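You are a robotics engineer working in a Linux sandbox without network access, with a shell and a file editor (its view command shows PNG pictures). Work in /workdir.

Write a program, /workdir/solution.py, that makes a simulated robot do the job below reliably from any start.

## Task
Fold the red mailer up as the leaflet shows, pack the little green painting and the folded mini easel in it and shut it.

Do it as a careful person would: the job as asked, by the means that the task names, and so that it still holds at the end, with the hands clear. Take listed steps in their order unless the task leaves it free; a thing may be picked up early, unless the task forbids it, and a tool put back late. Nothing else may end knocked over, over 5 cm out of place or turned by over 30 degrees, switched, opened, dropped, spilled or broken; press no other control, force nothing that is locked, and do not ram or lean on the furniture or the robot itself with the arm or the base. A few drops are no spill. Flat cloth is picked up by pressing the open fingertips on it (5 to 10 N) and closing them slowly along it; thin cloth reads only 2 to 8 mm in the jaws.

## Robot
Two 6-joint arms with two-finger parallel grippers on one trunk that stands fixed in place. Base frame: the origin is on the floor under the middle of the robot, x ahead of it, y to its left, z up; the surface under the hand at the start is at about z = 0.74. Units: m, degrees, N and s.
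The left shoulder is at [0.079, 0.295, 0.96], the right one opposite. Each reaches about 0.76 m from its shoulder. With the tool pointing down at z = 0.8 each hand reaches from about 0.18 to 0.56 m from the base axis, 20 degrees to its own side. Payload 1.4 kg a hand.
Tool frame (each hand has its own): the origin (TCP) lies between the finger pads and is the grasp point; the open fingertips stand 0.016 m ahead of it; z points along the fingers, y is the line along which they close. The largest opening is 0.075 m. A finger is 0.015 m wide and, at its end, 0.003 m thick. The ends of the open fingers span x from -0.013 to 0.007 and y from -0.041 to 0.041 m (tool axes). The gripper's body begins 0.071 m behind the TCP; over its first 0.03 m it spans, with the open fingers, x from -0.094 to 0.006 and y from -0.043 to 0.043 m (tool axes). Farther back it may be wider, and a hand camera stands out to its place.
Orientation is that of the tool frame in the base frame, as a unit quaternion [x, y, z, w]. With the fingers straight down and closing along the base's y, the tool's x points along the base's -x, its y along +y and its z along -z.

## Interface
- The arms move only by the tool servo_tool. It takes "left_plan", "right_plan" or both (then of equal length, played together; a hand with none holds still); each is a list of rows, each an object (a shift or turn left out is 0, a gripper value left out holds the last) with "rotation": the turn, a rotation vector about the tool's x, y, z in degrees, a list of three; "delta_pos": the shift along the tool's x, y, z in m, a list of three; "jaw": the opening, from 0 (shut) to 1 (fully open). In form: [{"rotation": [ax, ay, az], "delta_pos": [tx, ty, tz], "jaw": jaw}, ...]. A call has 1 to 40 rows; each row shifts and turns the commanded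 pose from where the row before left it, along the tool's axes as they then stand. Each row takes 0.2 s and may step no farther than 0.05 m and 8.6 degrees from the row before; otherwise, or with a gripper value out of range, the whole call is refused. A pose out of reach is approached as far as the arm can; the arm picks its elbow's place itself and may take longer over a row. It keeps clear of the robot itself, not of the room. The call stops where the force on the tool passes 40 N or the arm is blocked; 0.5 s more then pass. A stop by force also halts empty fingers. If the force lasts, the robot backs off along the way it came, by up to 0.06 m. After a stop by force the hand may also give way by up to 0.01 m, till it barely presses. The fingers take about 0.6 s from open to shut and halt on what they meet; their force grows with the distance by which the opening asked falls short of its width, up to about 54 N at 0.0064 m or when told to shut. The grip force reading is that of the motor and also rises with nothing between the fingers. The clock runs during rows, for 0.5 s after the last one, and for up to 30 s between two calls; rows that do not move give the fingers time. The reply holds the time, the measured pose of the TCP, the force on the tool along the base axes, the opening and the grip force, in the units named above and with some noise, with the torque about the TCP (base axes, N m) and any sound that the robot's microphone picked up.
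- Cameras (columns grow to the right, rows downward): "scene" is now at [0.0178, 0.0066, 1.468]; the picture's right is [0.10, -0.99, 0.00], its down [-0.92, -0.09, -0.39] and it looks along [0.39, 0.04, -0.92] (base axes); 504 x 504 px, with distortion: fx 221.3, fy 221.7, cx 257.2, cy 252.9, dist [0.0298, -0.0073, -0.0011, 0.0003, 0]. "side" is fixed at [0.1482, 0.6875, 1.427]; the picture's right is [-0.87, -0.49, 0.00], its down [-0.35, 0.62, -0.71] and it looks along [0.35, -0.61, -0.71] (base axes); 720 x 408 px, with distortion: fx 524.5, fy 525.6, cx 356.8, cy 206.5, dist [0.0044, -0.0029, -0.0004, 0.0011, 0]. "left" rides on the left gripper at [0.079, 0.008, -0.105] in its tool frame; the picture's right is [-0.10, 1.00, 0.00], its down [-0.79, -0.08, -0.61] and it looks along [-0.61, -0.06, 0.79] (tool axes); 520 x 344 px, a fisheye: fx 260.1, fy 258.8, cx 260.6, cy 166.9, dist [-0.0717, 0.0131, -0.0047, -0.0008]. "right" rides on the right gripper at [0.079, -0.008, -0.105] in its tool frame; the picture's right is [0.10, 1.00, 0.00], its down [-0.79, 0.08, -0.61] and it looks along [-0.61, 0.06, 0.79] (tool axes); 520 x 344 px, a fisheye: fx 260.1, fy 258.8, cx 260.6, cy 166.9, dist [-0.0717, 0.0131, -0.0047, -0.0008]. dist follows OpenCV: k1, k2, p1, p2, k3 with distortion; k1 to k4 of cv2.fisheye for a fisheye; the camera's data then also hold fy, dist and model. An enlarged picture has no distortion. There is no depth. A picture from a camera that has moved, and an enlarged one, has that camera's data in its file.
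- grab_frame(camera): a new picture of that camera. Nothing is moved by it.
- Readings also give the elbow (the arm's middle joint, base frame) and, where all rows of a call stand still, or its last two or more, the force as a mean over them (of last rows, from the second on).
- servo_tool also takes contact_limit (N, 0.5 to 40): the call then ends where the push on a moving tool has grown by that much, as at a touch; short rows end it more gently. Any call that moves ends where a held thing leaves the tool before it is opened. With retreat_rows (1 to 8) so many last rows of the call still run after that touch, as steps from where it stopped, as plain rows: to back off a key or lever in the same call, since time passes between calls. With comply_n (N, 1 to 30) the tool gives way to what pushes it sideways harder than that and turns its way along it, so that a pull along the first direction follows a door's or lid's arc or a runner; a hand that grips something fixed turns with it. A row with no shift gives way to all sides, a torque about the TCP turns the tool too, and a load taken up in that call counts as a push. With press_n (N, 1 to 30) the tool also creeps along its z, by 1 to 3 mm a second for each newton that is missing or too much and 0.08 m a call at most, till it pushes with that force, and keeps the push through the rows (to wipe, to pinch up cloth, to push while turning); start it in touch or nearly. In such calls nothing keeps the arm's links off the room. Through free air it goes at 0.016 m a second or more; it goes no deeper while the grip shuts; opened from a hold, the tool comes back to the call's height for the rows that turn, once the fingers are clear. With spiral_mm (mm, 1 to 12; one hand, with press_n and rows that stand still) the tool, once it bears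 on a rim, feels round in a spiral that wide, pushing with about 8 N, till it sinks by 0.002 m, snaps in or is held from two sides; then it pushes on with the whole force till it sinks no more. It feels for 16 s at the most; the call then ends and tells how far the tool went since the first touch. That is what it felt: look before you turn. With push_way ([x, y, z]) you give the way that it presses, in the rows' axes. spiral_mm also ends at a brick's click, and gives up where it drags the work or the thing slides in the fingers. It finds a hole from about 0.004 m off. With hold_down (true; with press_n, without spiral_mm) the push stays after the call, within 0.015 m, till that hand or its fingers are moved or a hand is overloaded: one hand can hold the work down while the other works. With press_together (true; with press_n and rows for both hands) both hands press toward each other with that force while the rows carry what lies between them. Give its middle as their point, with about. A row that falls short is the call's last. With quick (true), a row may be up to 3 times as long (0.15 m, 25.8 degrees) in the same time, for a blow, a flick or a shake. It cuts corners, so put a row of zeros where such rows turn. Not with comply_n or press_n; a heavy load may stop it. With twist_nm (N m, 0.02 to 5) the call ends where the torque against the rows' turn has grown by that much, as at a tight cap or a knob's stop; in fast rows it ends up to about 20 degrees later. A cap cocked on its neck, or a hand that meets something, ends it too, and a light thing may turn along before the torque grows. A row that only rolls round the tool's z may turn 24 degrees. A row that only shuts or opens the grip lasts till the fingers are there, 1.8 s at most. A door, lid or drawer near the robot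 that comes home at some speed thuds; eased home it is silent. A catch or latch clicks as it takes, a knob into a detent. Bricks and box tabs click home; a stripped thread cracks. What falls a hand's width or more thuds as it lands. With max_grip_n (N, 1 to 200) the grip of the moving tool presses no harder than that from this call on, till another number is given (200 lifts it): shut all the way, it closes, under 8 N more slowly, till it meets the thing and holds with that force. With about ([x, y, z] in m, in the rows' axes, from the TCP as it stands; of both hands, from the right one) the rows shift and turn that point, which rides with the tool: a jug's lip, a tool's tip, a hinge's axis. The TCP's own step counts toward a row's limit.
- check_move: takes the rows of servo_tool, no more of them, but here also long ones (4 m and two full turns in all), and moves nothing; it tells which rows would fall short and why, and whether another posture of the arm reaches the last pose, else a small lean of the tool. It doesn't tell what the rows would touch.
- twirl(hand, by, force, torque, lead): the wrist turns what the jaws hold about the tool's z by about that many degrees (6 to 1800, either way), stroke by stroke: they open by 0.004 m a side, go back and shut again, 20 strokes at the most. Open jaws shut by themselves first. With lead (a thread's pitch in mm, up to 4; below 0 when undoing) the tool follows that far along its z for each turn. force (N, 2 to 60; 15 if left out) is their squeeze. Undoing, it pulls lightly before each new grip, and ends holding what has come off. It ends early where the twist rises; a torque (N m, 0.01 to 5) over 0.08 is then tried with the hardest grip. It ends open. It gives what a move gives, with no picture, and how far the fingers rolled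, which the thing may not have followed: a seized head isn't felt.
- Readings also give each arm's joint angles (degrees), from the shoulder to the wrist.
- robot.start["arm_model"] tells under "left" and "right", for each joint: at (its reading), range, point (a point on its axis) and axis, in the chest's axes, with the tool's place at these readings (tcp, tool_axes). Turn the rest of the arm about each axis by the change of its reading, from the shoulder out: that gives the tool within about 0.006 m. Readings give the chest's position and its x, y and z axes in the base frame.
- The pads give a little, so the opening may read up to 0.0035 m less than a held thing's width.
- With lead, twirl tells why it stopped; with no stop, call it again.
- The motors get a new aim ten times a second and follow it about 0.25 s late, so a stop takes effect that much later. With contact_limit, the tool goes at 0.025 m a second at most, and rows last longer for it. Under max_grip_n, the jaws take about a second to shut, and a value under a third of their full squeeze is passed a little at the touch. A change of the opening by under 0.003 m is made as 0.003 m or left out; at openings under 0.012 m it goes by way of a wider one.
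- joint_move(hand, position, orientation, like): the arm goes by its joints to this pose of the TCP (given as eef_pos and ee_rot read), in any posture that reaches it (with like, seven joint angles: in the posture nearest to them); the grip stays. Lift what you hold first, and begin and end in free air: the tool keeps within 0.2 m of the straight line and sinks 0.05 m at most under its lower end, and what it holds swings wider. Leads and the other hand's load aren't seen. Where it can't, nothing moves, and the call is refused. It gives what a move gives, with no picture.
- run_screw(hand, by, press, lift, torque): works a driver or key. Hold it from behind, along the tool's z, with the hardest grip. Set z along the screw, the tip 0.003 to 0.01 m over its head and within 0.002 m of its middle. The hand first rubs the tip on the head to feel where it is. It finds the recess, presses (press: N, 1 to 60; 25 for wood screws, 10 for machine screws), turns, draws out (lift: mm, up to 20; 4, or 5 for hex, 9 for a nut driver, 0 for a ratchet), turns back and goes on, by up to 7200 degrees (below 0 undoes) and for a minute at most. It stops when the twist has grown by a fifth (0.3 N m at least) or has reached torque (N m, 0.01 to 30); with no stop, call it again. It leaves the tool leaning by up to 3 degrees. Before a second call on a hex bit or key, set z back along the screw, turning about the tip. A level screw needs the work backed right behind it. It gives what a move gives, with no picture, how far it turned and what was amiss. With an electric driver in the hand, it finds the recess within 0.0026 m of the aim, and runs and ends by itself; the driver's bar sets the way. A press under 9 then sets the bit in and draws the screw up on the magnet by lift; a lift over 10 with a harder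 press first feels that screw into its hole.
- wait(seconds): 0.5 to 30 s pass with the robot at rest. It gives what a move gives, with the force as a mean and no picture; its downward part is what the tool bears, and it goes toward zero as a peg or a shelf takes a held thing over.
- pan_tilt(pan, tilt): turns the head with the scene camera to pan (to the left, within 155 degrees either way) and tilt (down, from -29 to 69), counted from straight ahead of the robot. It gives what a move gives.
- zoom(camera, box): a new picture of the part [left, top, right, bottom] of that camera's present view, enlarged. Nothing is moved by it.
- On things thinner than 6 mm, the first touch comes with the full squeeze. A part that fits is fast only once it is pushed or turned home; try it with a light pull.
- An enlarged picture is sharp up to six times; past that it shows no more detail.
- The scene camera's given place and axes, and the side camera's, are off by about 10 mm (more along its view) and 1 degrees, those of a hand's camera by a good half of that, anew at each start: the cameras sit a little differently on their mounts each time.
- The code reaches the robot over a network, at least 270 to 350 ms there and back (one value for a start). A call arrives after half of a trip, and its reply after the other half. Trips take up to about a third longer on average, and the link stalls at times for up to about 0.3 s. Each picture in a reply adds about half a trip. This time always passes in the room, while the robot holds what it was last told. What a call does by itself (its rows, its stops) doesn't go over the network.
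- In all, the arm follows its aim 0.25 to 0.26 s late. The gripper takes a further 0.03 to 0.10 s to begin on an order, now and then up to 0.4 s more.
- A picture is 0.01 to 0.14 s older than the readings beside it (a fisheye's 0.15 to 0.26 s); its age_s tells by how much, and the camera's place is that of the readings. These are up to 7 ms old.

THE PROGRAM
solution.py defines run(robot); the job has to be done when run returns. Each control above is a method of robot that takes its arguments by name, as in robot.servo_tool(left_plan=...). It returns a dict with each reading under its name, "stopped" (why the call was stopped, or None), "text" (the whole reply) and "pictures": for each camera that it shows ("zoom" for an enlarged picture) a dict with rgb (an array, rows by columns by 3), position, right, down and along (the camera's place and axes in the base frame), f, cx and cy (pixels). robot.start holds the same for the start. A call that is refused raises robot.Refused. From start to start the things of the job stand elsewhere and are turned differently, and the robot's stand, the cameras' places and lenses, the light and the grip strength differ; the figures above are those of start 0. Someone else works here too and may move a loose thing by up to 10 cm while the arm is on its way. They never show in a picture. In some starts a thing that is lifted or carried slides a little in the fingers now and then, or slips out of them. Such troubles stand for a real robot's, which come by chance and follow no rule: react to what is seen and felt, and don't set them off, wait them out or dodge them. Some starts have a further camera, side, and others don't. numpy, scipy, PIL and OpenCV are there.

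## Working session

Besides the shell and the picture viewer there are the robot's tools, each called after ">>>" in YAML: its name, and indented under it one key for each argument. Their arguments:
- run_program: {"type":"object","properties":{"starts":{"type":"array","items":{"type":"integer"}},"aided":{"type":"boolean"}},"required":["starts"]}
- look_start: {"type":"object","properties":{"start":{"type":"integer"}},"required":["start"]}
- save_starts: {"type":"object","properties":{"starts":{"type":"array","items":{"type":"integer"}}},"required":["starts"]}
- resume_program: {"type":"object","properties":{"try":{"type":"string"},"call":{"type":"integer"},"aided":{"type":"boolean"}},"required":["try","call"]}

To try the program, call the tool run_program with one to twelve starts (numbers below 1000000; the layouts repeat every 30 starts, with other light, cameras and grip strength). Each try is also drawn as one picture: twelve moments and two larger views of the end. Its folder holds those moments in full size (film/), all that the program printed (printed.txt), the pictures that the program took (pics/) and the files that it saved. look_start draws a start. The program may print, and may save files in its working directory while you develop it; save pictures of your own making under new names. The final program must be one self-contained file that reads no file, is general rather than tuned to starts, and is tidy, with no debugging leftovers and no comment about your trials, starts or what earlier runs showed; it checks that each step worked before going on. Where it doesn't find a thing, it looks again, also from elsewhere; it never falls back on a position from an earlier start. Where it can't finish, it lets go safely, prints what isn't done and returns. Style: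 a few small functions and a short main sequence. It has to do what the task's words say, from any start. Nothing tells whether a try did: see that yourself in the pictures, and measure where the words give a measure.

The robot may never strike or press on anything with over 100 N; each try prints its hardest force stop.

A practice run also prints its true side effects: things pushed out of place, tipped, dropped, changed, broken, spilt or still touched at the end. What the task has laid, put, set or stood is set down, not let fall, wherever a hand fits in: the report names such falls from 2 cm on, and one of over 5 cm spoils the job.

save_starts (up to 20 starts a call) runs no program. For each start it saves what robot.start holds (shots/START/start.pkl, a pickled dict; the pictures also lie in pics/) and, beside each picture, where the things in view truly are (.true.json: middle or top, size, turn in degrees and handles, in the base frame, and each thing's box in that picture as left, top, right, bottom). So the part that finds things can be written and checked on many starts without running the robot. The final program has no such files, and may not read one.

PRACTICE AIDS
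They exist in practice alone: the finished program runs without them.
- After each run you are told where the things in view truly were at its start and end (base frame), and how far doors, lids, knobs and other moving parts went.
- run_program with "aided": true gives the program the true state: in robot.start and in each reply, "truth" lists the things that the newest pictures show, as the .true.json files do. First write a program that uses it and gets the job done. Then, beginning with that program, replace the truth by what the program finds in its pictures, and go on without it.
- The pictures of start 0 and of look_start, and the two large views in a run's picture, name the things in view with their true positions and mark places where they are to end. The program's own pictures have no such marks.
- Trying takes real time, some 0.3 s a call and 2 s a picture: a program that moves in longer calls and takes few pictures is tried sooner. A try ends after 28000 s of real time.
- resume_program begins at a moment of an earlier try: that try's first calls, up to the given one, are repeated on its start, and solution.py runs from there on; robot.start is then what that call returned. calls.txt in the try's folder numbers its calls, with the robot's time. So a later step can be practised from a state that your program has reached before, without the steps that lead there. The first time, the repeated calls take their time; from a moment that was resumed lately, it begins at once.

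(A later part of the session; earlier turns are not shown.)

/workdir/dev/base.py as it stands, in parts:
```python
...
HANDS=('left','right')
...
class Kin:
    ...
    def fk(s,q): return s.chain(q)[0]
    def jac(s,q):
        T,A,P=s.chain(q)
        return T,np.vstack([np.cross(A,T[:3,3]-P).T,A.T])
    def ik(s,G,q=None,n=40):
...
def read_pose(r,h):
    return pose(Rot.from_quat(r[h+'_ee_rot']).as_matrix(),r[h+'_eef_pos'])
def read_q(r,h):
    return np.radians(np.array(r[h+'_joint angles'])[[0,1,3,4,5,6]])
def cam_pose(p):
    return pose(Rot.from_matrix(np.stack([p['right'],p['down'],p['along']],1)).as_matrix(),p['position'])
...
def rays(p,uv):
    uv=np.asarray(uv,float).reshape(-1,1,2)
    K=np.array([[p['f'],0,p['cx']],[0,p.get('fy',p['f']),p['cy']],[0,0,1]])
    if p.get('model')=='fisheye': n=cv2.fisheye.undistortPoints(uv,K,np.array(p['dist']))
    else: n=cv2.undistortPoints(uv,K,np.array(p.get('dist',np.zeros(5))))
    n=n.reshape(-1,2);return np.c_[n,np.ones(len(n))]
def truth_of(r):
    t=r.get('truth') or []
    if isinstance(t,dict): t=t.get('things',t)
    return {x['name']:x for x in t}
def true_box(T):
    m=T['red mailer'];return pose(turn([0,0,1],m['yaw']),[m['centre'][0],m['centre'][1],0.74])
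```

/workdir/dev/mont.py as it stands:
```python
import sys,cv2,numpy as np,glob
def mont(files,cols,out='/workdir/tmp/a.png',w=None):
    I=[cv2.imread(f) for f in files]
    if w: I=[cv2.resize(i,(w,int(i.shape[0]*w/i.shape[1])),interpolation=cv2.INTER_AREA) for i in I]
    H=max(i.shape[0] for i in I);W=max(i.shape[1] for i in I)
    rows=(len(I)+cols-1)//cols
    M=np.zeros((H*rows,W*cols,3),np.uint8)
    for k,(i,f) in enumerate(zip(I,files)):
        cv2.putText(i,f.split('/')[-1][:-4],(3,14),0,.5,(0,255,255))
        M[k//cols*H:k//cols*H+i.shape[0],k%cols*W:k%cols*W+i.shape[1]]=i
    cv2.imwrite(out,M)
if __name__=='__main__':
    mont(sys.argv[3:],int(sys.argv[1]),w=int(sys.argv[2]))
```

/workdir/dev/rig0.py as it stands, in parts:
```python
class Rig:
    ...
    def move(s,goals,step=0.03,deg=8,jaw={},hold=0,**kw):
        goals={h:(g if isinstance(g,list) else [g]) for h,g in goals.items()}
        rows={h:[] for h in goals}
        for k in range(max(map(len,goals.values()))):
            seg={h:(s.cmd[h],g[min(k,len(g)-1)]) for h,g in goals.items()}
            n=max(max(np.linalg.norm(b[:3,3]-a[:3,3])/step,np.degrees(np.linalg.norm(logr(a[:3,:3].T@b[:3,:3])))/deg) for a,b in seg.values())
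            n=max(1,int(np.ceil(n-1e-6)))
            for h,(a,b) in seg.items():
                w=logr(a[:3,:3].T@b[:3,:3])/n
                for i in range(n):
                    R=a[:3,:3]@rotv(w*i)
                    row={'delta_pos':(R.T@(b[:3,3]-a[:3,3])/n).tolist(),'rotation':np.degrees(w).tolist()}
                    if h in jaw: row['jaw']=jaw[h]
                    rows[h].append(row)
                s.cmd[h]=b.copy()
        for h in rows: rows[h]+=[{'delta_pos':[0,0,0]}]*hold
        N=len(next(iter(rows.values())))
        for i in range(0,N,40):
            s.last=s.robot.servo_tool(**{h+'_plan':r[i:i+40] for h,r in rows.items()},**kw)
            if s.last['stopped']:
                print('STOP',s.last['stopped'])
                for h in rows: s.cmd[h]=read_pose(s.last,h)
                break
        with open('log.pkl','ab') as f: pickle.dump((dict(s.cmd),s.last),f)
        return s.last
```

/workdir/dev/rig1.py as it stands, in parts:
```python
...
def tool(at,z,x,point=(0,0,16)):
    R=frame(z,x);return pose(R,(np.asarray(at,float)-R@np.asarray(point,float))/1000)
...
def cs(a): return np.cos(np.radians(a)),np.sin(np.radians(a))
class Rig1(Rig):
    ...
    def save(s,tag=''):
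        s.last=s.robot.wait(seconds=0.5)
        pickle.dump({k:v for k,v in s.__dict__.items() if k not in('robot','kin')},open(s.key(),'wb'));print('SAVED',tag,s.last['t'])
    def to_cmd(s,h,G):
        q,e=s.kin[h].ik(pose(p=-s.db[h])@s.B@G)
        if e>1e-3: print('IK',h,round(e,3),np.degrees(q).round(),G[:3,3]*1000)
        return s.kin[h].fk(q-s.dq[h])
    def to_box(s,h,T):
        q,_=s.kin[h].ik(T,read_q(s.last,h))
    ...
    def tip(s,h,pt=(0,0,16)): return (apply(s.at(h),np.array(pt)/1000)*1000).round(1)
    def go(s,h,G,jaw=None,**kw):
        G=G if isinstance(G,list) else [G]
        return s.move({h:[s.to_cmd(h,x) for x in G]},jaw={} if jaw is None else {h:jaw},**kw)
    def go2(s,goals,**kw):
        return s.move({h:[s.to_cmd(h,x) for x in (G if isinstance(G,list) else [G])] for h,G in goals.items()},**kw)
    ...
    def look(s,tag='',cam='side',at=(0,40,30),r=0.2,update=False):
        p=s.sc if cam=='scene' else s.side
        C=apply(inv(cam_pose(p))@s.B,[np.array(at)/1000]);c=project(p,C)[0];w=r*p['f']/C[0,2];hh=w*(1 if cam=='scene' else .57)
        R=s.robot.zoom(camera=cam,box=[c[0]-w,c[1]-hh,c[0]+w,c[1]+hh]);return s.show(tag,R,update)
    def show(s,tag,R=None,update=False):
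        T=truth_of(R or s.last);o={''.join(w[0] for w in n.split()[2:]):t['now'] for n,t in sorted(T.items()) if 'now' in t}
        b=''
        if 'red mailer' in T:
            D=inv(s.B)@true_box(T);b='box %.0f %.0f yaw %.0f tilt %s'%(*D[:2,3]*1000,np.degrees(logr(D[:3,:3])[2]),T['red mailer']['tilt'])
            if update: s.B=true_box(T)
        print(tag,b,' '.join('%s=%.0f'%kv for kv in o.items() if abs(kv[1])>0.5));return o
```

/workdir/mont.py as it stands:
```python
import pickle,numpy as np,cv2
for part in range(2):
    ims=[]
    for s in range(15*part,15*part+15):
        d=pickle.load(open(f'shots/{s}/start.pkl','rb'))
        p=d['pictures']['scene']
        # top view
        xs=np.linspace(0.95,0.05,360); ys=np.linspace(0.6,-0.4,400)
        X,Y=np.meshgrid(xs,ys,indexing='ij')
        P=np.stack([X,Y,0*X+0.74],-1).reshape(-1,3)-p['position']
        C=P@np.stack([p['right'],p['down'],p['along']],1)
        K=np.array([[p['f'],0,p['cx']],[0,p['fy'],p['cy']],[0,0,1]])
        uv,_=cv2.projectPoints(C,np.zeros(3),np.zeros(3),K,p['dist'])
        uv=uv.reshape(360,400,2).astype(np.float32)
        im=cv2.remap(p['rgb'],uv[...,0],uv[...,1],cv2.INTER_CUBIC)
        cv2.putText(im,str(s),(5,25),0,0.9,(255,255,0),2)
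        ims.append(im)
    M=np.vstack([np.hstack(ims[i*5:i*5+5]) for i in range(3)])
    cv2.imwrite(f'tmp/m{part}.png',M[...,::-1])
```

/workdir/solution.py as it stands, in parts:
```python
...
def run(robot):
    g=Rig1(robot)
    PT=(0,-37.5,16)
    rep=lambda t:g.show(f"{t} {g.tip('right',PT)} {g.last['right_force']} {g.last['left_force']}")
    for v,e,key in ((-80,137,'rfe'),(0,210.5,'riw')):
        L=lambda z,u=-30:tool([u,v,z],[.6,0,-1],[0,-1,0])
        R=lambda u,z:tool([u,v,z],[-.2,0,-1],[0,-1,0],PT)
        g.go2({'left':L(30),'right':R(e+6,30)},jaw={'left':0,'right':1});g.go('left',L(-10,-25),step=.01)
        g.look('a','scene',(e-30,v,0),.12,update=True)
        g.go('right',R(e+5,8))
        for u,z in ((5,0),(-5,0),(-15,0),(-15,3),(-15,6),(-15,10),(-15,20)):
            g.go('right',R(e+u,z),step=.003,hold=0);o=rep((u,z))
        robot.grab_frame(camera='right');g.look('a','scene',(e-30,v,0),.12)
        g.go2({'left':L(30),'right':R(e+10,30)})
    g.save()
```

>>> resume_program:
  try: "009_start14"
  call: 28
  aided: true

```text
start 14: the program ran to its end; ended at 96 s after 29 calls; force stops 0; side effects: none; picture: runs/014_start14/film.png
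truly, at the start (base frame, m): red mailer middle [0.397, 0.016, 0.741], turned -98.0 degrees; little green painting middle [0.405, -0.271, 0.748], turned 179.0 degrees; red mailer inside top [0.401, 0.016, 0.743], turned -98.0 degrees; folded mini easel middle [0.51, -0.235, 0.749], turned -61.0 degrees; drain hopper middle [0.335, 0.54, 0.765], turned -90.0 degrees; red mailer right inner wall middle [0.37, -0.165, 0.741], turned to 0.0 degrees (shut 90.0, open 0.0); catch beaker middle [0.335, 0.315, 0.775], turned -90.0 degrees; red mailer right wall top middle [0.375, -0.133, 0.741], turned to 0.0 degrees (shut 90.0, open 0.0); thumb nut middle [0.431, 0.315, 0.757], turned -90.0 degrees; red mailer right outer wall middle [0.38, -0.1, 0.741], turned to -0.0 degrees (shut 90.0, open 0.0); thumb nut middle [0.483, 0.315, 0.757], turned -90.0 degrees; spacer tube middle [0.529, 0.315, 0.787], turned -90.0 degrees; red mailer right back ear middle [0.465, -0.104, 0.741], turned to 0.0 degrees (shut 90.0, open 0.0); red mailer right front ear middle [0.297, -0.08, 0.741], turned to -0.0 degrees (shut 90.0, open 0.0); peg board middle [0.505, 0.315, 0.753], turned -90.0 degrees; spacer tube middle [0.579, 0.315, 0.787], turned -90.0 degrees
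truly, at the end (base frame, m): red mailer middle [0.394, 0.003, 0.742], turned -98.0 degrees; little green painting middle [0.405, -0.271, 0.748], turned 179.0 degrees; red mailer inside top [0.398, 0.002, 0.743], turned -98.0 degrees; folded mini easel middle [0.51, -0.235, 0.749], turned -61.0 degrees; red mailer right inner wall middle [0.369, -0.179, 0.742], turned to 0.8 degrees (shut 90.0, open 0.0); red mailer right wall top middle [0.373, -0.147, 0.742], turned to 0.7 degrees (shut 90.0, open 0.0); red mailer right outer wall middle [0.378, -0.114, 0.742], turned to 0.0 degrees (shut 90.0, open 0.0); red mailer left outer wall middle [0.41, 0.12, 0.742], turned to 0.1 degrees (shut 90.0, open 0.0); red mailer front wall middle [0.309, 0.014, 0.742], turned to 0.1 degrees (shut 90.0, open 0.0); red mailer back wall middle [0.479, -0.009, 0.742], turned to 0.0 degrees (shut 90.0, open 0.0); red mailer left front ear middle [0.325, 0.123, 0.742], turned to 0.1 degrees (shut 90.0, open 0.0); red mailer left back ear middle [0.493, 0.1, 0.742], turned to 0.0 degrees (shut 90.0, open 0.0); red mailer left wall top middle [0.414, 0.152, 0.742], turned to -0.0 degrees (shut 90.0, open 0.0); red mailer right back ear middle [0.463, -0.118, 0.742], turned to 0.1 degrees (shut 90.0, open 0.0); red mailer right front ear middle [0.295, -0.095, 0.742], turned to 0.1 degrees (shut 90.0, open 0.0); red mailer left inner wall middle [0.419, 0.184, 0.742], turned to -0.0 degrees (shut 90.0, open 0.0)
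truly, parts that move: red mailer right inner wall turns from 90 (shut) to 0 (open) degrees: 0 at the start, 0 to 3.3 on the way, 0.8 at the end; red mailer right wall top turns from 90 (shut) to 0 (open) degrees: 0 at the start, 0 to 3.7 on the way, 0.7 at the end; red mailer right outer wall turns from 90 (shut) to 0 (open) degrees: -0 at the start, -0 to 4.5 on the way, 0 at the end; red mailer right back ear turns from 90 (shut) to 0 (open) degrees: 0 at the start, 0 to 0.1 on the way, 0.1 at the end; red mailer right front ear turns from 90 (shut) to 0 (open) degrees: -0 at the start, -0 to 6.5 on the way, 0.1 at the end; red mailer left inner wall turns from 90 (shut) to 0 (open) degrees: 0 at the start, 0 to 0 on the way, -0 at the end; red mailer left front ear turns from 90 (shut) to 0 (open) degrees: -0 at the start, -0 to 0.1 on the way, 0.1 at the end; red mailer left wall top turns from 90 (shut) to 0 (open) degrees: 0 at the start, 0 to 0 on the way, -0 at the end
a box 8 -1 yaw 0 tilt 0 
(5, 0) [143.5 -79.9   1.2] [0.2, 0.3, 0.7] [0.2, 6.1, 15.5] box 0 0 yaw 0 tilt 0 
(-5, 0) [136.9 -80.6   0.6] [-1.3, -1.9, 2.1] [0.8, 5.7, 14.9] box 0 0 yaw 0 tilt 0 
(-15, 0) [136.  -80.7   0.5] [-0.6, -5.2, 1.8] [1.2, 5.8, 16.1] box 0 0 yaw 0 tilt 0 
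(-15, 3) [136.  -80.2   0.9] [-0.3, -3.5, -2.1] [-0.3, 6.9, 15.5] box 0 0 yaw 0 tilt 0 
(-15, 6) [136.  -80.3   3.4] [0.5, -3.6, -2.3] [0.8, 6.4, 14.6] box 0 0 yaw 0 tilt 0 rfe=2
(-15, 10) [135.5 -80.2   7. ] [0.1, -3.6, -1.2] [1.0, 5.2, 14.8] box 0 0 yaw 0 tilt 0 rfe=6
(-15, 20) [126.5 -80.9  18.2] [0.5, 0.0, -1.2] [0.9, 6.1, 14.6] box 0 0 yaw 0 tilt 0 
a box 0 0 yaw 0 tilt 0 
a box 5 -0 yaw 0 tilt 0 
(5, 0) [216.6  -1.4   1.5] [-1.0, 0.0, 1.4] [0.7, 5.1, 12.5] box 0 0 yaw 0 tilt 0 
(-5, 0) [210.3   0.1   0.4] [-1.7, -2.6, 1.1] [0.3, 5.7, 13.5] box 0 0 yaw 0 tilt 0 
(-15, 0) [209.4   0.4   0.5] [-2.0, -4.4, 0.7] [0.0, 7.2, 12.9] box 0 0 yaw 0 tilt 0 
(-15, 3) [209.    0.5   1.2] [-1.3, -5.1, -0.4] [1.4, 5.3, 13.0] box 0 0 yaw 0 tilt 0 
(-15, 6) [208.9   0.6   2.7] [-0.3, -3.9, -2.8] [0.8, 5.4, 13.8] box 0 0 yaw 0 tilt 0 row=1
(-15, 10) [208.9   0.5   6.7] [0.5, -4.2, -2.5] [1.1, 5.6, 13.1] box 0 0 yaw 0 tilt 0 riw=1 row=2 rwt=1
(-15, 20) [208.1   0.8  17.4] [0.3, -2.5, -1.4] [1.2, 4.8, 13.4] box 0 0 yaw 0 tilt 0 riw=3 row=4 rwt=4
a box 0 0 yaw 0 tilt 0 riw=3 row=4 rwt=4
SAVED  95.6
```

```bash
cd /workdir; cat > an6.py <<'E'
exec(open('dev/base.py').read())
import sys
st=pickle.load(open('shots/14/start.pkl','rb'));L=[];F=[]
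for run in ('012','013','014'):
    f=open(f'runs/{run}_start14/log.pkl','rb')
    while 1:
        try: cmd,r=pickle.load(f)
        except EOFError: break
        for h in HANDS:
            kin=Kin(st['arm_model'][h]);q,_=kin.ik(read_pose(r,h),read_q(r,h));qc,_=kin.ik(cmd[h],q)
            L.append(qc-q);F.append(kin.jac(q)[1].T@np.r_[r[h+'_force'],r[h+'_moment']])
L=np.array(L);F=np.array(F)
for j in range(6):
    p=np.polyfit(F[:,j],L[:,j],1);print(j,'k',-1/p[0],np.degrees(p[1]),np.corrcoef(L[:,j],F[:,j])[0,1].round(2),F[:,j].min(),F[:,j].max(),np.degrees(np.std(L[:,j]-np.polyval(p,F[:,j]))))
E
python3 an6.py
```

```text
0 k 496.2779407059675 0.13693545662517317 -0.79 -2.9331216631660957 4.309926625481191 0.11872134237430146
1 k 332.9642731568374 0.12095138190341308 -0.88 -5.80261685747421 1.1477832428171801 0.21056484471056472
2 k 325.11485109306466 -0.12507630709588716 -0.63 -2.359798974495944 1.8755934737258855 0.23285648672593592
3 k 30.888915469567248 -0.5774452586931301 -0.65 -0.6381509060270205 1.62988217942502 0.7444796130014455
4 k 17.160851681992078 0.10048132169587597 -0.93 -1.780663776762569 0.8720592266251347 0.5974860861416708
5 k 10.521530976695866 0.30250021355010187 -0.84 -0.2728321733714463 0.5859688006497934 0.4798436289385381
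```

```bash
cd /workdir; python3 - <<'E'
s=open('dev/rig1.py').read()
s=s.replace("""    def to_cmd(s,h,G):
""","""    def to_cmd(s,h,G):
        G,F=G if isinstance(G,tuple) else (G,None)
""").replace("""        return s.kin[h].fk(q-s.dq[h])
""","""        if F is not None:
            T,J=s.kin[h].jac(q);F=s.B[:3,:3]@np.array(F,float)
            q=q+J.T@np.r_[F,np.cross(T[:3,2]*.016,F)]/[450,330,330,20,18,10]
        return s.kin[h].fk(q-s.dq[h])
""")
open('dev/rig1.py','w').write(s)
E
cat > dev/e3.py <<'E'
def run(robot):
    g=Rig1(robot)
    PT=(0,-37.5,16)
    rep=lambda t:g.show(f"{t} {g.tip('right',PT)} {g.last['right_force']} {g.last['left_force']}")
    for v,e,h,key in ((-80,137,85,'rfe'),(0,210.5,88.2,'riw')):
        L=lambda z,u=-50:tool([u,v,z],[.6,0,-1],[0,-1,0])
        R=lambda u,z,t=11:tool([u,v,z],[-cs(t)[1],0,-cs(t)[0]],[0,-1,0],PT)
        g.go2({'left':L(30),'right':R(e+6,30)},jaw={'left':0,'right':1});g.go('left',[L(5),(L(2),[0,0,-14])],step=.006)
        g.look('a','scene',(e-30,v,0),.12,update=True)
        g.go('right',R(e+5,8))
        g.go('right',[R(e+5,0),(R(e,0),[-5,0,0])],step=.003);rep('pre')
        A=lambda a,r,t:R(h+r*cs(a)[0],r*cs(a)[1],t)
        g.go('right',[(A(a,e-h,11+a*.7),[-4*cs(a)[0],0,-4*cs(a)[1]]) for a in range(5,41,5)],step=.012);o=rep('arc')
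        robot.grab_frame(camera='right')
        r=e-h-15
        g.go('right',A(45,r,45),step=.005);o=rep('in')
        robot.grab_frame(camera='right')
        prev=45
        if o[key]>5:
          for a in (60,90,120,150):
            g.go('right',[A(x,r,45) for x in np.arange(prev,a+1,10)]);rep(a)
            if key=='riw' and a==120: break
            prev=max(15,a-90)
            g.go('right',[A(x,r,45) for x in np.arange(a,prev-1,-15)]);rep(prev)
        robot.grab_frame(camera='right')
        g.go('right',R(e+10,70,45));rep('rel');g.last=robot.wait(seconds=5);rep('w')
        g.go('left',L(30))
    g.save()
E
./mk dev/e3.py
```

```text
(no output)
```

>>> resume_program:
  try: "009_start14"
  call: 28
  aided: true

```text
start 14: the program ran to its end; ended at 107 s after 27 calls; force stops 0; side effects: none; picture: runs/015_start14/film.png
truly, at the start (base frame, m): red mailer middle [0.397, 0.016, 0.741], turned -98.0 degrees; little green painting middle [0.405, -0.271, 0.748], turned 179.0 degrees; red mailer inside top [0.401, 0.016, 0.743], turned -98.0 degrees; folded mini easel middle [0.51, -0.235, 0.749], turned -61.0 degrees; drain hopper middle [0.335, 0.54, 0.765], turned -90.0 degrees; red mailer right inner wall middle [0.37, -0.165, 0.741], turned to 0.0 degrees (shut 90.0, open 0.0); catch beaker middle [0.335, 0.315, 0.775], turned -90.0 degrees; red mailer right wall top middle [0.375, -0.133, 0.741], turned to 0.0 degrees (shut 90.0, open 0.0); thumb nut middle [0.431, 0.315, 0.757], turned -90.0 degrees; red mailer right outer wall middle [0.38, -0.1, 0.741], turned to -0.0 degrees (shut 90.0, open 0.0); thumb nut middle [0.483, 0.315, 0.757], turned -90.0 degrees; spacer tube middle [0.529, 0.315, 0.787], turned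 -90.0 degrees; red mailer right back ear middle [0.465, -0.104, 0.741], turned to 0.0 degrees (shut 90.0, open 0.0); red mailer right front ear middle [0.297, -0.08, 0.741], turned to -0.0 degrees (shut 90.0, open 0.0); peg board middle [0.505, 0.315, 0.753], turned -90.0 degrees; spacer tube middle [0.579, 0.315, 0.787], turned -90.0 degrees
truly, at the end (base frame, m): red mailer middle [0.397, 0.017, 0.742], turned -98.0 degrees; little green painting middle [0.405, -0.271, 0.748], turned 179.0 degrees; red mailer inside top [0.401, 0.016, 0.743], turned -98.0 degrees; folded mini easel middle [0.51, -0.235, 0.749], turned -61.0 degrees; red mailer left outer wall middle [0.414, 0.134, 0.742], turned to 0.0 degrees (shut 90.0, open 0.0); red mailer left wall top middle [0.419, 0.166, 0.742], turned to -0.0 degrees (shut 90.0, open 0.0); red mailer left front ear middle [0.329, 0.138, 0.742], turned to 0.0 degrees (shut 90.0, open 0.0); red mailer left back ear middle [0.497, 0.113, 0.742], turned to 0.0 degrees (shut 90.0, open 0.0); red mailer right inner wall middle [0.37, -0.164, 0.742], turned to 0.0 degrees (shut 90.0, open 0.0); red mailer front wall middle [0.312, 0.03, 0.742], turned to 0.0 degrees (shut 90.0, open 0.0); red mailer back wall middle [0.482, 0.004, 0.742], turned to -0.0 degrees (shut 90.0, open 0.0); red mailer right wall top middle [0.375, -0.132, 0.742], turned to 0.0 degrees (shut 90.0, open 0.0); red mailer left inner wall middle [0.424, 0.198, 0.742], turned to -0.0 degrees (shut 90.0, open 0.0); red mailer right outer wall middle [0.38, -0.1, 0.742], turned to 0.0 degrees (shut 90.0, open 0.0); red mailer right back ear middle [0.464, -0.104, 0.742], turned to 0.0 degrees (shut 90.0, open 0.0); red mailer right front ear middle [0.297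, -0.079, 0.742], turned to 0.0 degrees (shut 90.0, open 0.0)
truly, parts that move: red mailer right inner wall turns from 90 (shut) to 0 (open) degrees: 0 at the start, 0 to 0 on the way, 0 at the end; red mailer right wall top turns from 90 (shut) to 0 (open) degrees: 0 at the start, 0 to 0 on the way, 0 at the end; red mailer right outer wall turns from 90 (shut) to 0 (open) degrees: -0 at the start, -0 to -0 on the way, 0 at the end; red mailer right back ear turns from 90 (shut) to 0 (open) degrees: 0 at the start, 0 to 0 on the way, 0 at the end; red mailer right front ear turns from 90 (shut) to 0 (open) degrees: -0 at the start, -0 to -0 on the way, 0 at the end; red mailer left inner wall turns from 90 (shut) to 0 (open) degrees: 0 at the start, 0 to 0 on the way, -0 at the end; red mailer left front ear turns from 90 (shut) to 0 (open) degrees: -0 at the start, -0 to -0 on the way, 0 at the end; red mailer left wall top turns from 90 (shut) to 0 (open) degrees: 0 at the start, 0 to 0 on the way, -0 at the end
a box 0 0 yaw 0 tilt 0 
pre [134.7 -79.2   1.8] [-0.7, -4.4, 0.6] [2.0, 3.1, 13.9] box 0 0 yaw 0 tilt 0 
arc [128.2 -80.8  31.2] [1.7, 1.3, -0.7] [2.0, 3.1, 14.8] box 0 0 yaw 0 tilt 0 
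in [114.5 -81.1  26. ] [0.9, 0.2, 1.1] [1.7, 2.5, 15.0] box 0 0 yaw 0 tilt 0 
rel [146.1 -73.5  68.9] [-0.6, 0.4, -0.7] [1.1, 3.8, 15.3] box 0 0 yaw 0 tilt 0 
w [148.4 -78.9  68.6] [1.0, 0.0, -1.5] [1.2, 3.4, 13.8] box 0 0 yaw 0 tilt 0 
a box 0 0 yaw 0 tilt 0 
pre [208.9   0.4   0.9] [-0.9, -3.4, -0.4] [-0.4, 0.3, 11.2] box -1 -0 yaw 0 tilt 0 
arc [183.8   1.   76.4] [1.6, 0.6, -0.8] [-0.2, 1.0, 10.7] box -1 -0 yaw 0 tilt 0 
in [168.5  -0.2  76.7] [-0.2, 0.5, 1.1] [-0.7, 0.8, 11.2] box -1 -0 yaw 0 tilt 0 
rel [221.1   3.7  70.5] [-1.1, 0.8, 1.7] [-0.1, 2.2, 10.9] box -1 -0 yaw 0 tilt 0 
w [221.6   1.4  70.4] [-0.5, 0.1, 0.4] [0.1, 0.8, 12.3] box 0 0 yaw 0 tilt 0 
SAVED  107.0
```

```bash
cd /workdir; cat > dev/e3.py <<'E'
def run(robot):
    g=Rig1(robot)
    PT=(0,-37.5,16)
    rep=lambda t:g.show(f"{t} {g.tip('right',PT)} {g.last['right_force']}")
    v,e,h=0,210.5,88.2
    L=lambda z,u=-50,v=0:tool([u,v,z],[.6,0,-1],[0,-1,0])
    R=lambda u,z,t=11:tool([u,v,z],[-cs(t)[1],0,-cs(t)[0]],[0,-1,0],PT)
    g.go2({'left':L(30),'right':R(e+6,30)},jaw={'left':0,'right':1});g.go('left',[L(5),(L(2),[0,0,-16])],step=.006)
    g.look('a','scene',(e-30,v,0),.12,update=True)
    g.go('right',R(e+5,8))
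    g.go('right',[(R(e+5,0),[0,0,-2]),(R(e,0),[-8,0,-3])],step=.003,hold=1);rep('pre')
    A=lambda a,r,t:R(h+r*cs(a)[0],r*cs(a)[1],t)
    for a in (5,10,15,20,30,40):
        g.go('right',(A(a,e-h,11),[-7*cs(a)[0],0,-7*cs(a)[1]]),step=.004);o=rep(a)
    robot.grab_frame(camera='right')
    g.go('right',R(e+20,70));rep('rel')
    g.go('left',L(30))
    PT=(0,0,16)
    D=lambda z,v:tool([60,v,z],[-.5,0,-1],[0,-1,0]);L=lambda z,v,u=-60:tool([u,v,z],[.5,0,-1],[0,-1,0]);F=[0,0,-4]
    g.go2({'left':L(30,0),'right':[D(120,0),D(30,0)]},jaw={'right':0})
    g.go2({'left':[L(6,0),(L(2,0),F),(L(2,-75),F),L(30,-75)],'right':[D(6,0),(D(2,0),F),(D(2,-60),F),D(30,-60)]},step=.008)
    g.look('drag','scene',(0,-120,0),.12,update=True)
    R=lambda v,z:tool([55,v,z],[-.1,.7,-1],[1,0,0])
    g.go2({'left':L(30,25),'right':R(-135,30)});g.go('left',[L(5,25),(L(2,25),[0,0,-12])],step=.006)
    g.save('over')
    g.go('right',[R(-135,-15),R(-110,-15)],step=.01);rep('under')
    g.go('right',[R(-100,-12),R(-100,0),R(-100,10)],step=.004);rep('up')
    robot.grab_frame(camera='right')
    def A(a,r=42,off=5):
        c,s=cs(a);return R(-56.5-r*c-off*s,1.4+r*s-off*c)
    prev=20
    for a in (45,90,120,150,170):
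        g.go('right',[A(x) for x in np.arange(prev,a+1,5)],hold=1);rep(a)
        prev=max(10,a-90)
        g.go('right',[A(x) for x in np.arange(a,prev-1,-10)],hold=1);rep(prev)
    robot.grab_frame(camera='right')
    g.last=robot.wait(seconds=10);rep('w')
    g.save()
E
./mk dev/e3.py
```

```text
(no output)
```

>>> resume_program:
  try: "009_start14"
  call: 28
  aided: true

```text
start 14: the program ran to its end; ended at 146 s after 36 calls; force stops 0; side effects: mailer is still touched; picture: runs/016_start14/film.png
truly, at the start (base frame, m): red mailer middle [0.397, 0.016, 0.741], turned -98.0 degrees; little green painting middle [0.405, -0.271, 0.748], turned 179.0 degrees; red mailer inside top [0.401, 0.016, 0.743], turned -98.0 degrees; folded mini easel middle [0.51, -0.235, 0.749], turned -61.0 degrees; drain hopper middle [0.335, 0.54, 0.765], turned -90.0 degrees; red mailer right inner wall middle [0.37, -0.165, 0.741], turned to 0.0 degrees (shut 90.0, open 0.0); catch beaker middle [0.335, 0.315, 0.775], turned -90.0 degrees; red mailer right wall top middle [0.375, -0.133, 0.741], turned to 0.0 degrees (shut 90.0, open 0.0); thumb nut middle [0.431, 0.315, 0.757], turned -90.0 degrees; red mailer right outer wall middle [0.38, -0.1, 0.741], turned to -0.0 degrees (shut 90.0, open 0.0); thumb nut middle [0.483, 0.315, 0.757], turned -90.0 degrees; spacer tube middle [0.529, 0.315, 0.787], turned -90.0 degrees; red mailer right back ear middle [0.465, -0.104, 0.741], turned to 0.0 degrees (shut 90.0, open 0.0); red mailer right front ear middle [0.297, -0.08, 0.741], turned to -0.0 degrees (shut 90.0, open 0.0); peg board middle [0.505, 0.315, 0.753], turned -90.0 degrees; spacer tube middle [0.579, 0.315, 0.787], turned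 -90.0 degrees
truly, at the end (base frame, m): red mailer middle [0.349, 0.023, 0.741], turned -96.0 degrees; little green painting middle [0.405, -0.271, 0.748], turned 179.0 degrees; red mailer inside top [0.353, 0.023, 0.743], turned -96.0 degrees; folded mini easel middle [0.51, -0.235, 0.749], turned -61.0 degrees; red mailer left outer wall middle [0.36, 0.14, 0.742], turned to 0.1 degrees (shut 90.0, open 0.0); red mailer right front ear middle [0.253, -0.078, 0.742], turned to 0.1 degrees (shut 90.0, open 0.0); red mailer left wall top middle [0.364, 0.173, 0.742], turned to -0.0 degrees (shut 90.0, open 0.0); red mailer front wall middle [0.263, 0.031, 0.742], turned to 0.2 degrees (shut 90.0, open 0.0); red mailer left back ear middle [0.444, 0.124, 0.742], turned to 0.0 degrees (shut 90.0, open 0.0); red mailer left front ear middle [0.275, 0.141, 0.742], turned to 0.0 degrees (shut 90.0, open 0.0); red mailer right outer wall middle [0.337, -0.094, 0.741], turned to -0.0 degrees (shut 90.0, open 0.0); red mailer back wall middle [0.434, 0.014, 0.741], turned to 0.0 degrees (shut 90.0, open 0.0); red mailer left inner wall middle [0.367, 0.205, 0.742], turned to -0.0 degrees (shut 90.0, open 0.0); red mailer right wall top middle [0.334, -0.127, 0.742], turned to 0.5 degrees (shut 90.0, open 0.0); red mailer right inner wall middle [0.33, -0.159, 0.742], turned to 0.6 degrees (shut 90.0, open 0.0); red mailer left lid wing middle [0.529, 0.104, 0.742], turned to 0.2 degrees (shut 90.0, open 0.0)
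truly, parts that move: red mailer right inner wall turns from 90 (shut) to 0 (open) degrees: 0 at the start, 0 to 1.3 on the way, 0.6 at the end; red mailer right wall top turns from 90 (shut) to 0 (open) degrees: 0 at the start, 0 to 1.3 on the way, 0.5 at the end; red mailer right outer wall turns from 90 (shut) to 0 (open) degrees: -0 at the start, -0 to 0.7 on the way, -0 at the end; red mailer right back ear turns from 90 (shut) to 0 (open) degrees: 0 at the start, 0 to 0.3 on the way, 0.3 at the end; red mailer right front ear turns from 90 (shut) to 0 (open) degrees: -0 at the start, -0 to 0.1 on the way, 0.1 at the end; red mailer left inner wall turns from 90 (shut) to 0 (open) degrees: 0 at the start, 0 to 0 on the way, -0 at the end; red mailer left front ear turns from 90 (shut) to 0 (open) degrees: -0 at the start, -0 to -0 on the way, 0 at the end; red mailer left wall top turns from 90 (shut) to 0 (open) degrees: 0 at the start, 0 to 0 on the way, -0 at the end
a box 0 0 yaw 0 tilt 0 
pre [208.7   0.6   0.4] [1.1, -4.1, 0.5] box 0 0 yaw 0 tilt 0 
5 [202.3   0.9  10.2] [0.8, 1.2, -0.3] box 0 0 yaw 0 tilt 0 riw=1 row=1 rwt=1
10 [193.4   5.8  20. ] [0.4, 0.0, -0.9] box 0 0 yaw 0 tilt 0 riw=1 row=1 rwt=1
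15 [191.3   5.5  30.2] [1.1, -1.1, -2.0] box 0 0 yaw 0 tilt 0 riw=1 row=1 rwt=1
20 [189.    5.7  40.2] [0.2, -0.6, -2.1] box 0 0 yaw 0 tilt 0 riw=1 row=1 rwt=1
30 [180.7   4.   58. ] [0.1, -0.2, -0.9] box 0 0 yaw 0 tilt 0 riw=1 row=1 rwt=1
40 [169.9   3.1  75.1] [0.3, -0.9, -0.9] box 0 0 yaw 0 tilt 0 riw=1 row=1 rwt=1
rel [228.   -1.6  68.7] [1.6, 0.3, -1.1] box 0 0 yaw 0 tilt 0 riw=1 row=1 rwt=1
drag box -0 -49 yaw 2 tilt 0 riw=1
SAVED over 96.7
under [ 60.5 -77.4  26.3] [0.6, 1.9, -1.9] box 0 0 yaw 0 tilt 0 riw=1
up [ 60.5 -77.4  26.3] [0.1, 1.6, -1.3] box 0 0 yaw 0 tilt 0 riw=1
45 [ 73.5 -65.3  37.3] [1.0, 1.6, -1.7] box 0 0 yaw 0 tilt 0 riw=1
10 [ 65.2 -79.5  28.3] [-0.5, -1.8, 0.1] box 0 0 yaw 0 tilt 0 riw=1
90 [ 65.  -79.4  28.3] [-0.7, -1.9, 0.8] box 0 0 yaw 0 tilt 0 riw=1
10 [  34.3 -104.5   28.2] [-1.4, -1.8, 0.6] box 0 0 yaw 0 tilt 0 
120 [ 86.7 -54.5  26.7] [0.2, -1.2, 1.0] box 0 0 yaw 0 tilt 0 riw=1
30 [ 44.8 -98.9  38.3] [-0.4, -2.3, 0.7] box 0 0 yaw 0 tilt 0 riw=1
150 [ 88.9 -47.    6.2] [-0.9, -0.2, 1.2] box 0 0 yaw 0 tilt 0 riw=1
60 [ 59.6 -85.4  43. ] [-0.7, -0.4, -1.2] box 0 0 yaw 0 tilt 0 riw=1
170 [ 92.3 -49.6  -1.5] [-5.8, -4.1, 36.0] box 0 0 yaw 0 tilt 0 riw=1
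80 [ 69.7 -73.7  41.5] [0.4, -1.2, -1.4] box 0 0 yaw 0 tilt 0 riw=1
w [ 69.1 -73.5  42.3] [0.7, 0.9, -1.7] box 0 0 yaw 0 tilt 0 riw=1
SAVED  146.2
```

```bash
cd /workdir; cat > dev/log.py <<'E'
import pickle,sys,glob
run=sorted(glob.glob('/workdir/runs/*'))[-1] if len(sys.argv)<2 else glob.glob(f'/workdir/runs/{sys.argv[1]}*')[0]
f=open(run+'/log.pkl','rb')
while 1:
    try: cmd,r=pickle.load(f)
    except EOFError: break
    x=[l for l in r['text'].split('\n') if not l.startswith(('t:','left_','right_','chest','head'))]
    if x: print(r['t'],r['right_joint angles'],str(x)[:330])
E
python3 dev/log.py | head -8;  python3 dev/mont.py 2 0 runs/016_start14/film/0[79]*.png $(ls runs/016_start14/pics/*.png | tail -2)
```

```text
61.2 [14.5, 28.8, 0.0, 113.5, 31.0, 77.8, 26.8] ["left joints allow a turn about the tool's z of: [130.0, -110.0]", "right joints allow a turn about the tool's z of: [90.0, -150.0]"]
64.1 [14.5, 28.9, 0.0, 113.4, 30.3, 77.6, 27.3] ["left joints allow a turn about the tool's z of: [130.0, -110.0]"]
65.8 [14.6, 32.2, 0.0, 113.9, 26.9, 77.6, 27.4] ["right joints allow a turn about the tool's z of: [90.0, -150.0]"]
69.2 [15.4, 33.6, 0.0, 114.5, 23.6, 76.9, 28.8] ["right joints allow a turn about the tool's z of: [90.0, -150.0]"]
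70.8 [15.6, 32.3, 0.0, 113.9, 25.0, 75.6, 29.5] ["right joints allow a turn about the tool's z of: [90.0, -150.0]"]
72.2 [15.8, 31.1, 0.0, 113.0, 25.5, 74.3, 30.3] ["right joints allow a turn about the tool's z of: [90.0, -150.0]"]
73.7 [16.2, 29.8, 0.0, 112.2, 27.7, 74.3, 30.6] ["right joints allow a turn about the tool's z of: [90.0, -160.0]"]
75.1 [16.4, 28.7, 0.0, 111.2, 29.7, 74.3, 30.9] ["right joints allow a turn about the tool's z of: [80.0, -160.0]"]
```

View /workdir/tmp/a.png

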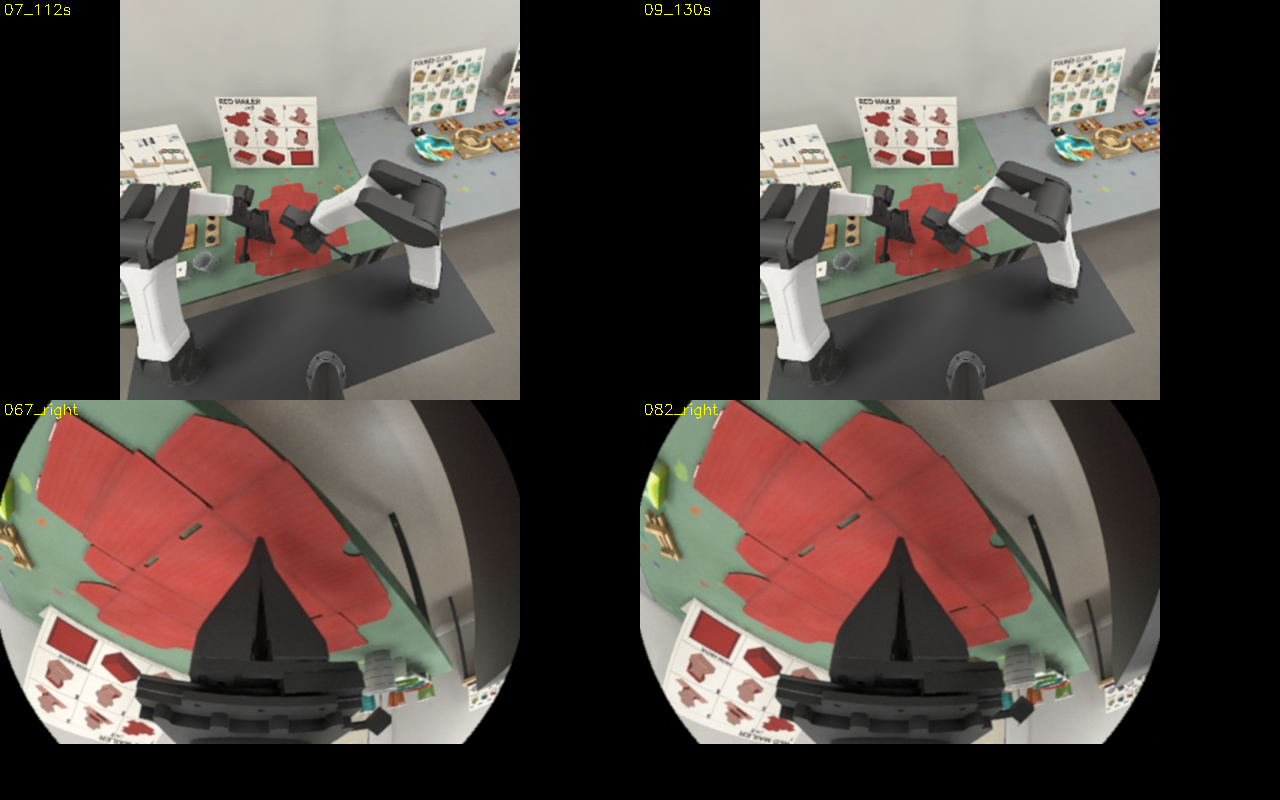

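```bash
cd /workdir; sed -i "s/'chest','head'/'chest','head','left joints','right joints'/" dev/log.py; python3 dev/log.py | head -8; python3 - <<'E'
exec(open('/workdir/dev/base.py').read())
d=pickle.load(open('/workdir/shots/0/start.pkl','rb'));p=d['pictures']['scene'];C=cam_pose(p)
for z in (0.88,0.893):
  for uv in ([85,370],[452,418],[170,298],[350,314]):
    r=rays(p,[uv])[0]@C[:3,:3].T;print(z,C[:3,3]+r*(z-C[2,3])/r[2])
E
```

```text
92.7 [54.9, 23.2, 0.0, 124.4, 14.6, 94.6, 20.5] ["right hand out of reach, approached as far as the arm can: row 8 (row 8: the arm would meet the robot's body; short by 0.009 m and 7.0 degrees)"]
97.7 [54.9, 23.2, 0.0, 124.5, 14.7, 94.8, 20.3] ["right hand out of reach, approached as far as the arm can: row 1 (row 1: the arm would meet the robot's body; short by 0.008 m and 0.0 degrees)"]
98.8 [54.9, 23.2, 0.0, 124.5, 14.7, 94.8, 20.3] ["right hand out of reach, approached as far as the arm can: row 1 (row 1: the arm would meet the robot's body; short by 0.004 m and 0.0 degrees)"]
104.5 [55.0, 22.7, 0.0, 124.6, 15.9, 94.8, 19.3] ["right hand out of reach, approached as far as the arm can: row 1 (row 1: the arm would meet the robot's body; short by 0.003 m and 0.0 degrees)"]
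106.8 [61.1, 24.8, 0.0, 121.1, 16.7, 96.0, 25.3] ["right hand out of reach, approached as far as the arm can: row 7 (row 7: the arm would meet the robot's body; short by 0.005 m and 0.0 degrees)"]
0.88 [-0.0686  0.3997  0.88  ]
0.88 [-0.0743 -0.424   0.88  ]
0.88 [0.1139 0.2485 0.88  ]
0.88 [ 0.1215 -0.2223  0.88  ]
0.893 [-0.0667  0.3911  0.893 ]
0.893 [-0.0722 -0.4145  0.893 ]
0.893 [0.1117 0.2431 0.893 ]
0.893 [ 0.1192 -0.2172  0.893 ]
```

```bash
cd /workdir; python3 - <<'E'
s=open('dev/rig0.py').read()
s=s.replace("            if s.last['stopped']:","            if 'out of reach' in s.last['text']: raise RuntimeError([l for l in s.last['text'].split('\\n') if 'reach' in l])\n            if s.last['stopped']:")
open('dev/rig0.py','w').write(s)
E
cat > dev/e3.py <<'E'
def ang(g):
    T=truth_of(g.last);return {''.join(w[0] for w in n.split()[2:]):t['now'] for n,t in T.items() if 'now' in t}
def run(robot):
    g=Rig1(robot)
    v,e,h=0,210.5,88.2
    L=lambda z,u=-50,v=0:tool([u,v,z],[.6,0,-1],[0,-1,0])
    g.go2({'left':L(30),'right':tool([190,0,60],[0,0,-1],[0,-1,0])},jaw={'left':0,'right':1});g.go('left',[L(5),(L(2),[0,0,-18])],step=.006)
    g.look('a','scene',(e-30,v,0),.12,update=True)
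    def hgt():
        o=ang(g);a=np.radians(np.cumsum([o['row'],o['rwt'],o['riw']]));return round(float(np.sin(a)@[59,7,56]),1)
    for jaw,t,N,st in ((1,5,8,.001),(1,5,8,.004),(1,5,15,.002),(1,5,4,.002),(1,11,8,.002),(1,20,8,.002),(0,0,8,.002),(0,10,8,.002),(0,-10,8,.002),(0,5,15,.004),(1,5,8,.01)):
        PT=(0,-37.5,16) if jaw else (0,3,16)
        R=lambda u,z:tool([u,v,z],[-cs(t)[1],0,-cs(t)[0]],[0,-1,0],PT)
        g.B=true_box(truth_of(g.last))
        g.go('right',R(e+12,22),jaw=jaw);g.go('right',[R(e+4,6),(R(e+4,0),[0,0,-6])],step=.004);s=f"{g.tip('right',PT)} {g.last['right_force'][2]}"
        g.go('right',(R(e,0),[-N-4,0,-6]),step=.003);s+=f" {g.tip('right',PT)} {g.last['right_force'][1:]}"
        for z in (12,24):
            g.go('right',(R(e,z),[-N,0,0]),step=st);s+=f" | {g.tip('right',PT)[::2]} {hgt()}"
        g.go('right',R(e+12,22))
        print(jaw,t,N,st,s,'rel',hgt())
        if hgt()>1.5: g.go('right',[R(e+12,35),R(e-15,35),R(e-15,1),R(e-15,22)],jaw=0,step=.012);print('  flat',hgt())
E
./mk dev/e3.py
```

```text
(no output)
```

>>> resume_program:
  try: "009_start14"
  call: 28
  aided: true

```text
start 14: the program ran to its end; ended at 207 s after 70 calls; force stops 0; side effects: mailer is still touched; picture: runs/017_start14/film.png
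truly, at the start (base frame, m): red mailer middle [0.397, 0.016, 0.741], turned -98.0 degrees; little green painting middle [0.405, -0.271, 0.748], turned 179.0 degrees; red mailer inside top [0.401, 0.016, 0.743], turned -98.0 degrees; folded mini easel middle [0.51, -0.235, 0.749], turned -61.0 degrees; drain hopper middle [0.335, 0.54, 0.765], turned -90.0 degrees; red mailer right inner wall middle [0.37, -0.165, 0.741], turned to 0.0 degrees (shut 90.0, open 0.0); catch beaker middle [0.335, 0.315, 0.775], turned -90.0 degrees; red mailer right wall top middle [0.375, -0.133, 0.741], turned to 0.0 degrees (shut 90.0, open 0.0); thumb nut middle [0.431, 0.315, 0.757], turned -90.0 degrees; red mailer right outer wall middle [0.38, -0.1, 0.741], turned to -0.0 degrees (shut 90.0, open 0.0); thumb nut middle [0.483, 0.315, 0.757], turned -90.0 degrees; spacer tube middle [0.529, 0.315, 0.787], turned -90.0 degrees; red mailer right back ear middle [0.465, -0.104, 0.741], turned to 0.0 degrees (shut 90.0, open 0.0); red mailer right front ear middle [0.297, -0.08, 0.741], turned to -0.0 degrees (shut 90.0, open 0.0); peg board middle [0.505, 0.315, 0.753], turned -90.0 degrees; spacer tube middle [0.579, 0.315, 0.787], turned -90.0 degrees
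truly, at the end (base frame, m): red mailer middle [0.397, 0.017, 0.741], turned -98.0 degrees; little green painting middle [0.405, -0.271, 0.748], turned 179.0 degrees; red mailer inside top [0.401, 0.016, 0.743], turned -98.0 degrees; folded mini easel middle [0.51, -0.235, 0.749], turned -61.0 degrees; red mailer right inner wall middle [0.371, -0.164, 0.742], turned to 0.6 degrees (shut 90.0, open 0.0); red mailer right wall top middle [0.375, -0.132, 0.742], turned to 0.5 degrees (shut 90.0, open 0.0); red mailer left outer wall middle [0.414, 0.134, 0.741], turned to 0.0 degrees (shut 90.0, open 0.0); red mailer right outer wall middle [0.38, -0.1, 0.742], turned to 0.0 degrees (shut 90.0, open 0.0); red mailer left wall top middle [0.418, 0.166, 0.742], turned to -0.0 degrees (shut 90.0, open 0.0); red mailer left front ear middle [0.329, 0.138, 0.742], turned to 0.0 degrees (shut 90.0, open 0.0); red mailer left back ear middle [0.496, 0.114, 0.742], turned to 0.0 degrees (shut 90.0, open 0.0); red mailer front wall middle [0.312, 0.029, 0.742], turned to 0.0 degrees (shut 90.0, open 0.0); red mailer back wall middle [0.482, 0.005, 0.741], turned to 0.0 degrees (shut 90.0, open 0.0); red mailer right back ear middle [0.465, -0.104, 0.742], turned to -0.0 degrees (shut 90.0, open 0.0); red mailer right front ear middle [0.297, -0.08, 0.742], turned to -0.0 degrees (shut 90.0, open 0.0); red mailer left inner wall middle [0.423, 0.198, 0.742], turned to -0.0 degrees (shut 90.0, open 0.0)
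truly, parts that move: red mailer right inner wall turns from 90 (shut) to 0 (open) degrees: 0 at the start, -0.2 to 11.2 on the way, 0.6 at the end; red mailer right wall top turns from 90 (shut) to 0 (open) degrees: 0 at the start, -0.3 to 11.2 on the way, 0.5 at the end; red mailer right outer wall turns from 90 (shut) to 0 (open) degrees: -0 at the start, -0 to 6.7 on the way, 0 at the end; red mailer right back ear turns from 90 (shut) to 0 (open) degrees: 0 at the start, 0 to 0 on the way, -0 at the end; red mailer right front ear turns from 90 (shut) to 0 (open) degrees: -0 at the start, -0 to -0 on the way, -0 at the end; red mailer left inner wall turns from 90 (shut) to 0 (open) degrees: 0 at the start, 0 to 0 on the way, -0 at the end; red mailer left front ear turns from 90 (shut) to 0 (open) degrees: -0 at the start, -0 to -0 on the way, 0 at the end; red mailer left wall top turns from 90 (shut) to 0 (open) degrees: 0 at the start, 0 to 0 on the way, -0 at the end
a box 0 0 yaw 0 tilt 0 
1 5 8 0.001 [217.4  -0.2   0.1] 0.2 [207.4   2.1  -0.4] [-7.5, 2.3] | [207.8   9.7] 9.2 | [206.5  21.1] 20.8 rel 1.2
1 5 8 0.004 [216.9  -0.5  -0.6] 0.5 [207.5   0.3  -0.3] [-6.5, 1.0] | [207.5  10.3] 11.2 | [206.   22.7] 23.1 rel 1.7
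  flat 1.5
1 5 15 0.002 [218.1  -2.1  -0.8] 1.1 [205.7  -0.   -0.2] [-10.6, -0.4] | [205.6  11.7] 12.8 | [203.2  22.7] 23.8 rel 0.8
1 5 4 0.002 [218.1  -1.6  -0.8] 5.1 [209.6   0.5  -0.9] [-4.0, 3.1] | [209.7   9.7] 10.4 | [208.1  21.1] 21.7 rel 1.4
1 11 8 0.002 [218.7  -1.2  -0.9] 4.5 [208.5   0.5  -0.5] [-7.3, 5.1] | [208.4   9.9] 10.4 | [207.1  22.2] 22.7 rel 1.1
1 20 8 0.002 [219.3  -2.8  -0.6] 3.1 [209.    0.3   0.2] [-5.9, 1.2] | [208.7  10.8] 10.8 | [207.5  23.2] 22.7 rel 1.1
0 0 8 0.002 [216.7  -1.6  -1.5] 1.5 [208.    1.3   0. ] [-8.1, 0.5] | [208.   11.6] 12.9 | [206.5  22.6] 23.7 rel 1.1
0 10 8 0.002 [218.6  -1.1  -0.5] 2.9 [208.    0.9  -0.2] [-8.5, 0.7] | [207.8  11.3] 11.3 | [206.6  22.4] 22.5 rel 0.8
0 -10 8 0.002 [214.3   0.7  -1.5] 1.2 [208.5   0.4  -1.1] [-8.7, 1.6] | [208.7  10.2] 11.5 | [206.8  21.6] 22.7 rel 0.9
0 5 15 0.004 [218.5  -0.8  -1. ] 1.7 [206.3   1.4   0.7] [-13.0, -0.6] | [205.9  10.6] 9.9 | [202.7  23.5] 22.7 rel 0.8
1 5 8 0.01 [218.2  -2.9  -1. ] 2.6 [208.2  -1.1  -0.7] [-6.3, 4.6] | [208.4  10.4] 11.0 | [207.2  22.3] 22.5 rel 1.1
```

```bash
cd /workdir; cat > dev/e3.py <<'E'
def run(robot):
    g=Rig1(robot)
    PT=(0,3,16)
    rep=lambda t:g.show(f"{t} {g.tip('right',PT)} {g.last['right_force']}")
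    for v,e,h,key in ((-80,137,85,'rfe'),(0,210.5,88.2,'riw')):
        L=lambda z,u=-50:tool([u,v,z],[.6,0,-1],[0,-1,0])
        R=lambda u,z,t=5:tool([u,v,z],[-cs(t)[1],0,-cs(t)[0]],[0,-1,0],PT)
        g.go2({'left':L(30),'right':R(e+6,40)},jaw={'left':0,'right':0});g.go('left',[L(5),(L(2),[0,0,-18])],step=.006)
        g.look('a','scene',(e-30,v,0),.12,update=True)
        g.go('right',[R(e+4,6),(R(e+4,0),[0,0,-6]),(R(e,0),[-11,0,-6])],step=.004);rep('pre')
        A=lambda a,r,t=5:R(h+r*cs(a)[0],r*cs(a)[1],t)
        for b in (20,40,60):
            g.go('right',[(A(a,e-h),[-6*cs(a)[0],0,-6*cs(a)[1]*.5]) for a in range(b-15,b+1,5)],step=.008);o=rep('arc')
        robot.grab_frame(camera='right')
        g.go('right',[A(55,e-h+15),A(20,e-h+15),A(3,e-h+15,30)]);o=rep('rel')
        r=40
        g.go('right',R(h+r+5,8,40),step=.01);o=rep('in')
        robot.grab_frame(camera='right')
        prev=20
        if o.get(key,0)>5:
          for a in (60,90,120,150):
            g.go('right',[A(x,r,40) for x in np.arange(prev,a+1,10)]);rep(a)
            prev=max(20,a-90)
            g.go('right',[A(x,r,40) for x in np.arange(a,prev-1,-15)]);rep(prev)
            if key=='riw' and a==120: break
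        robot.grab_frame(camera='right')
        g.go('right',R(e+10,70,40));rep('rel');g.last=robot.wait(seconds=5);rep('w')
        g.go('left',L(30))
    g.save()
E
./mk dev/e3.py
```

```text
(no output)
```

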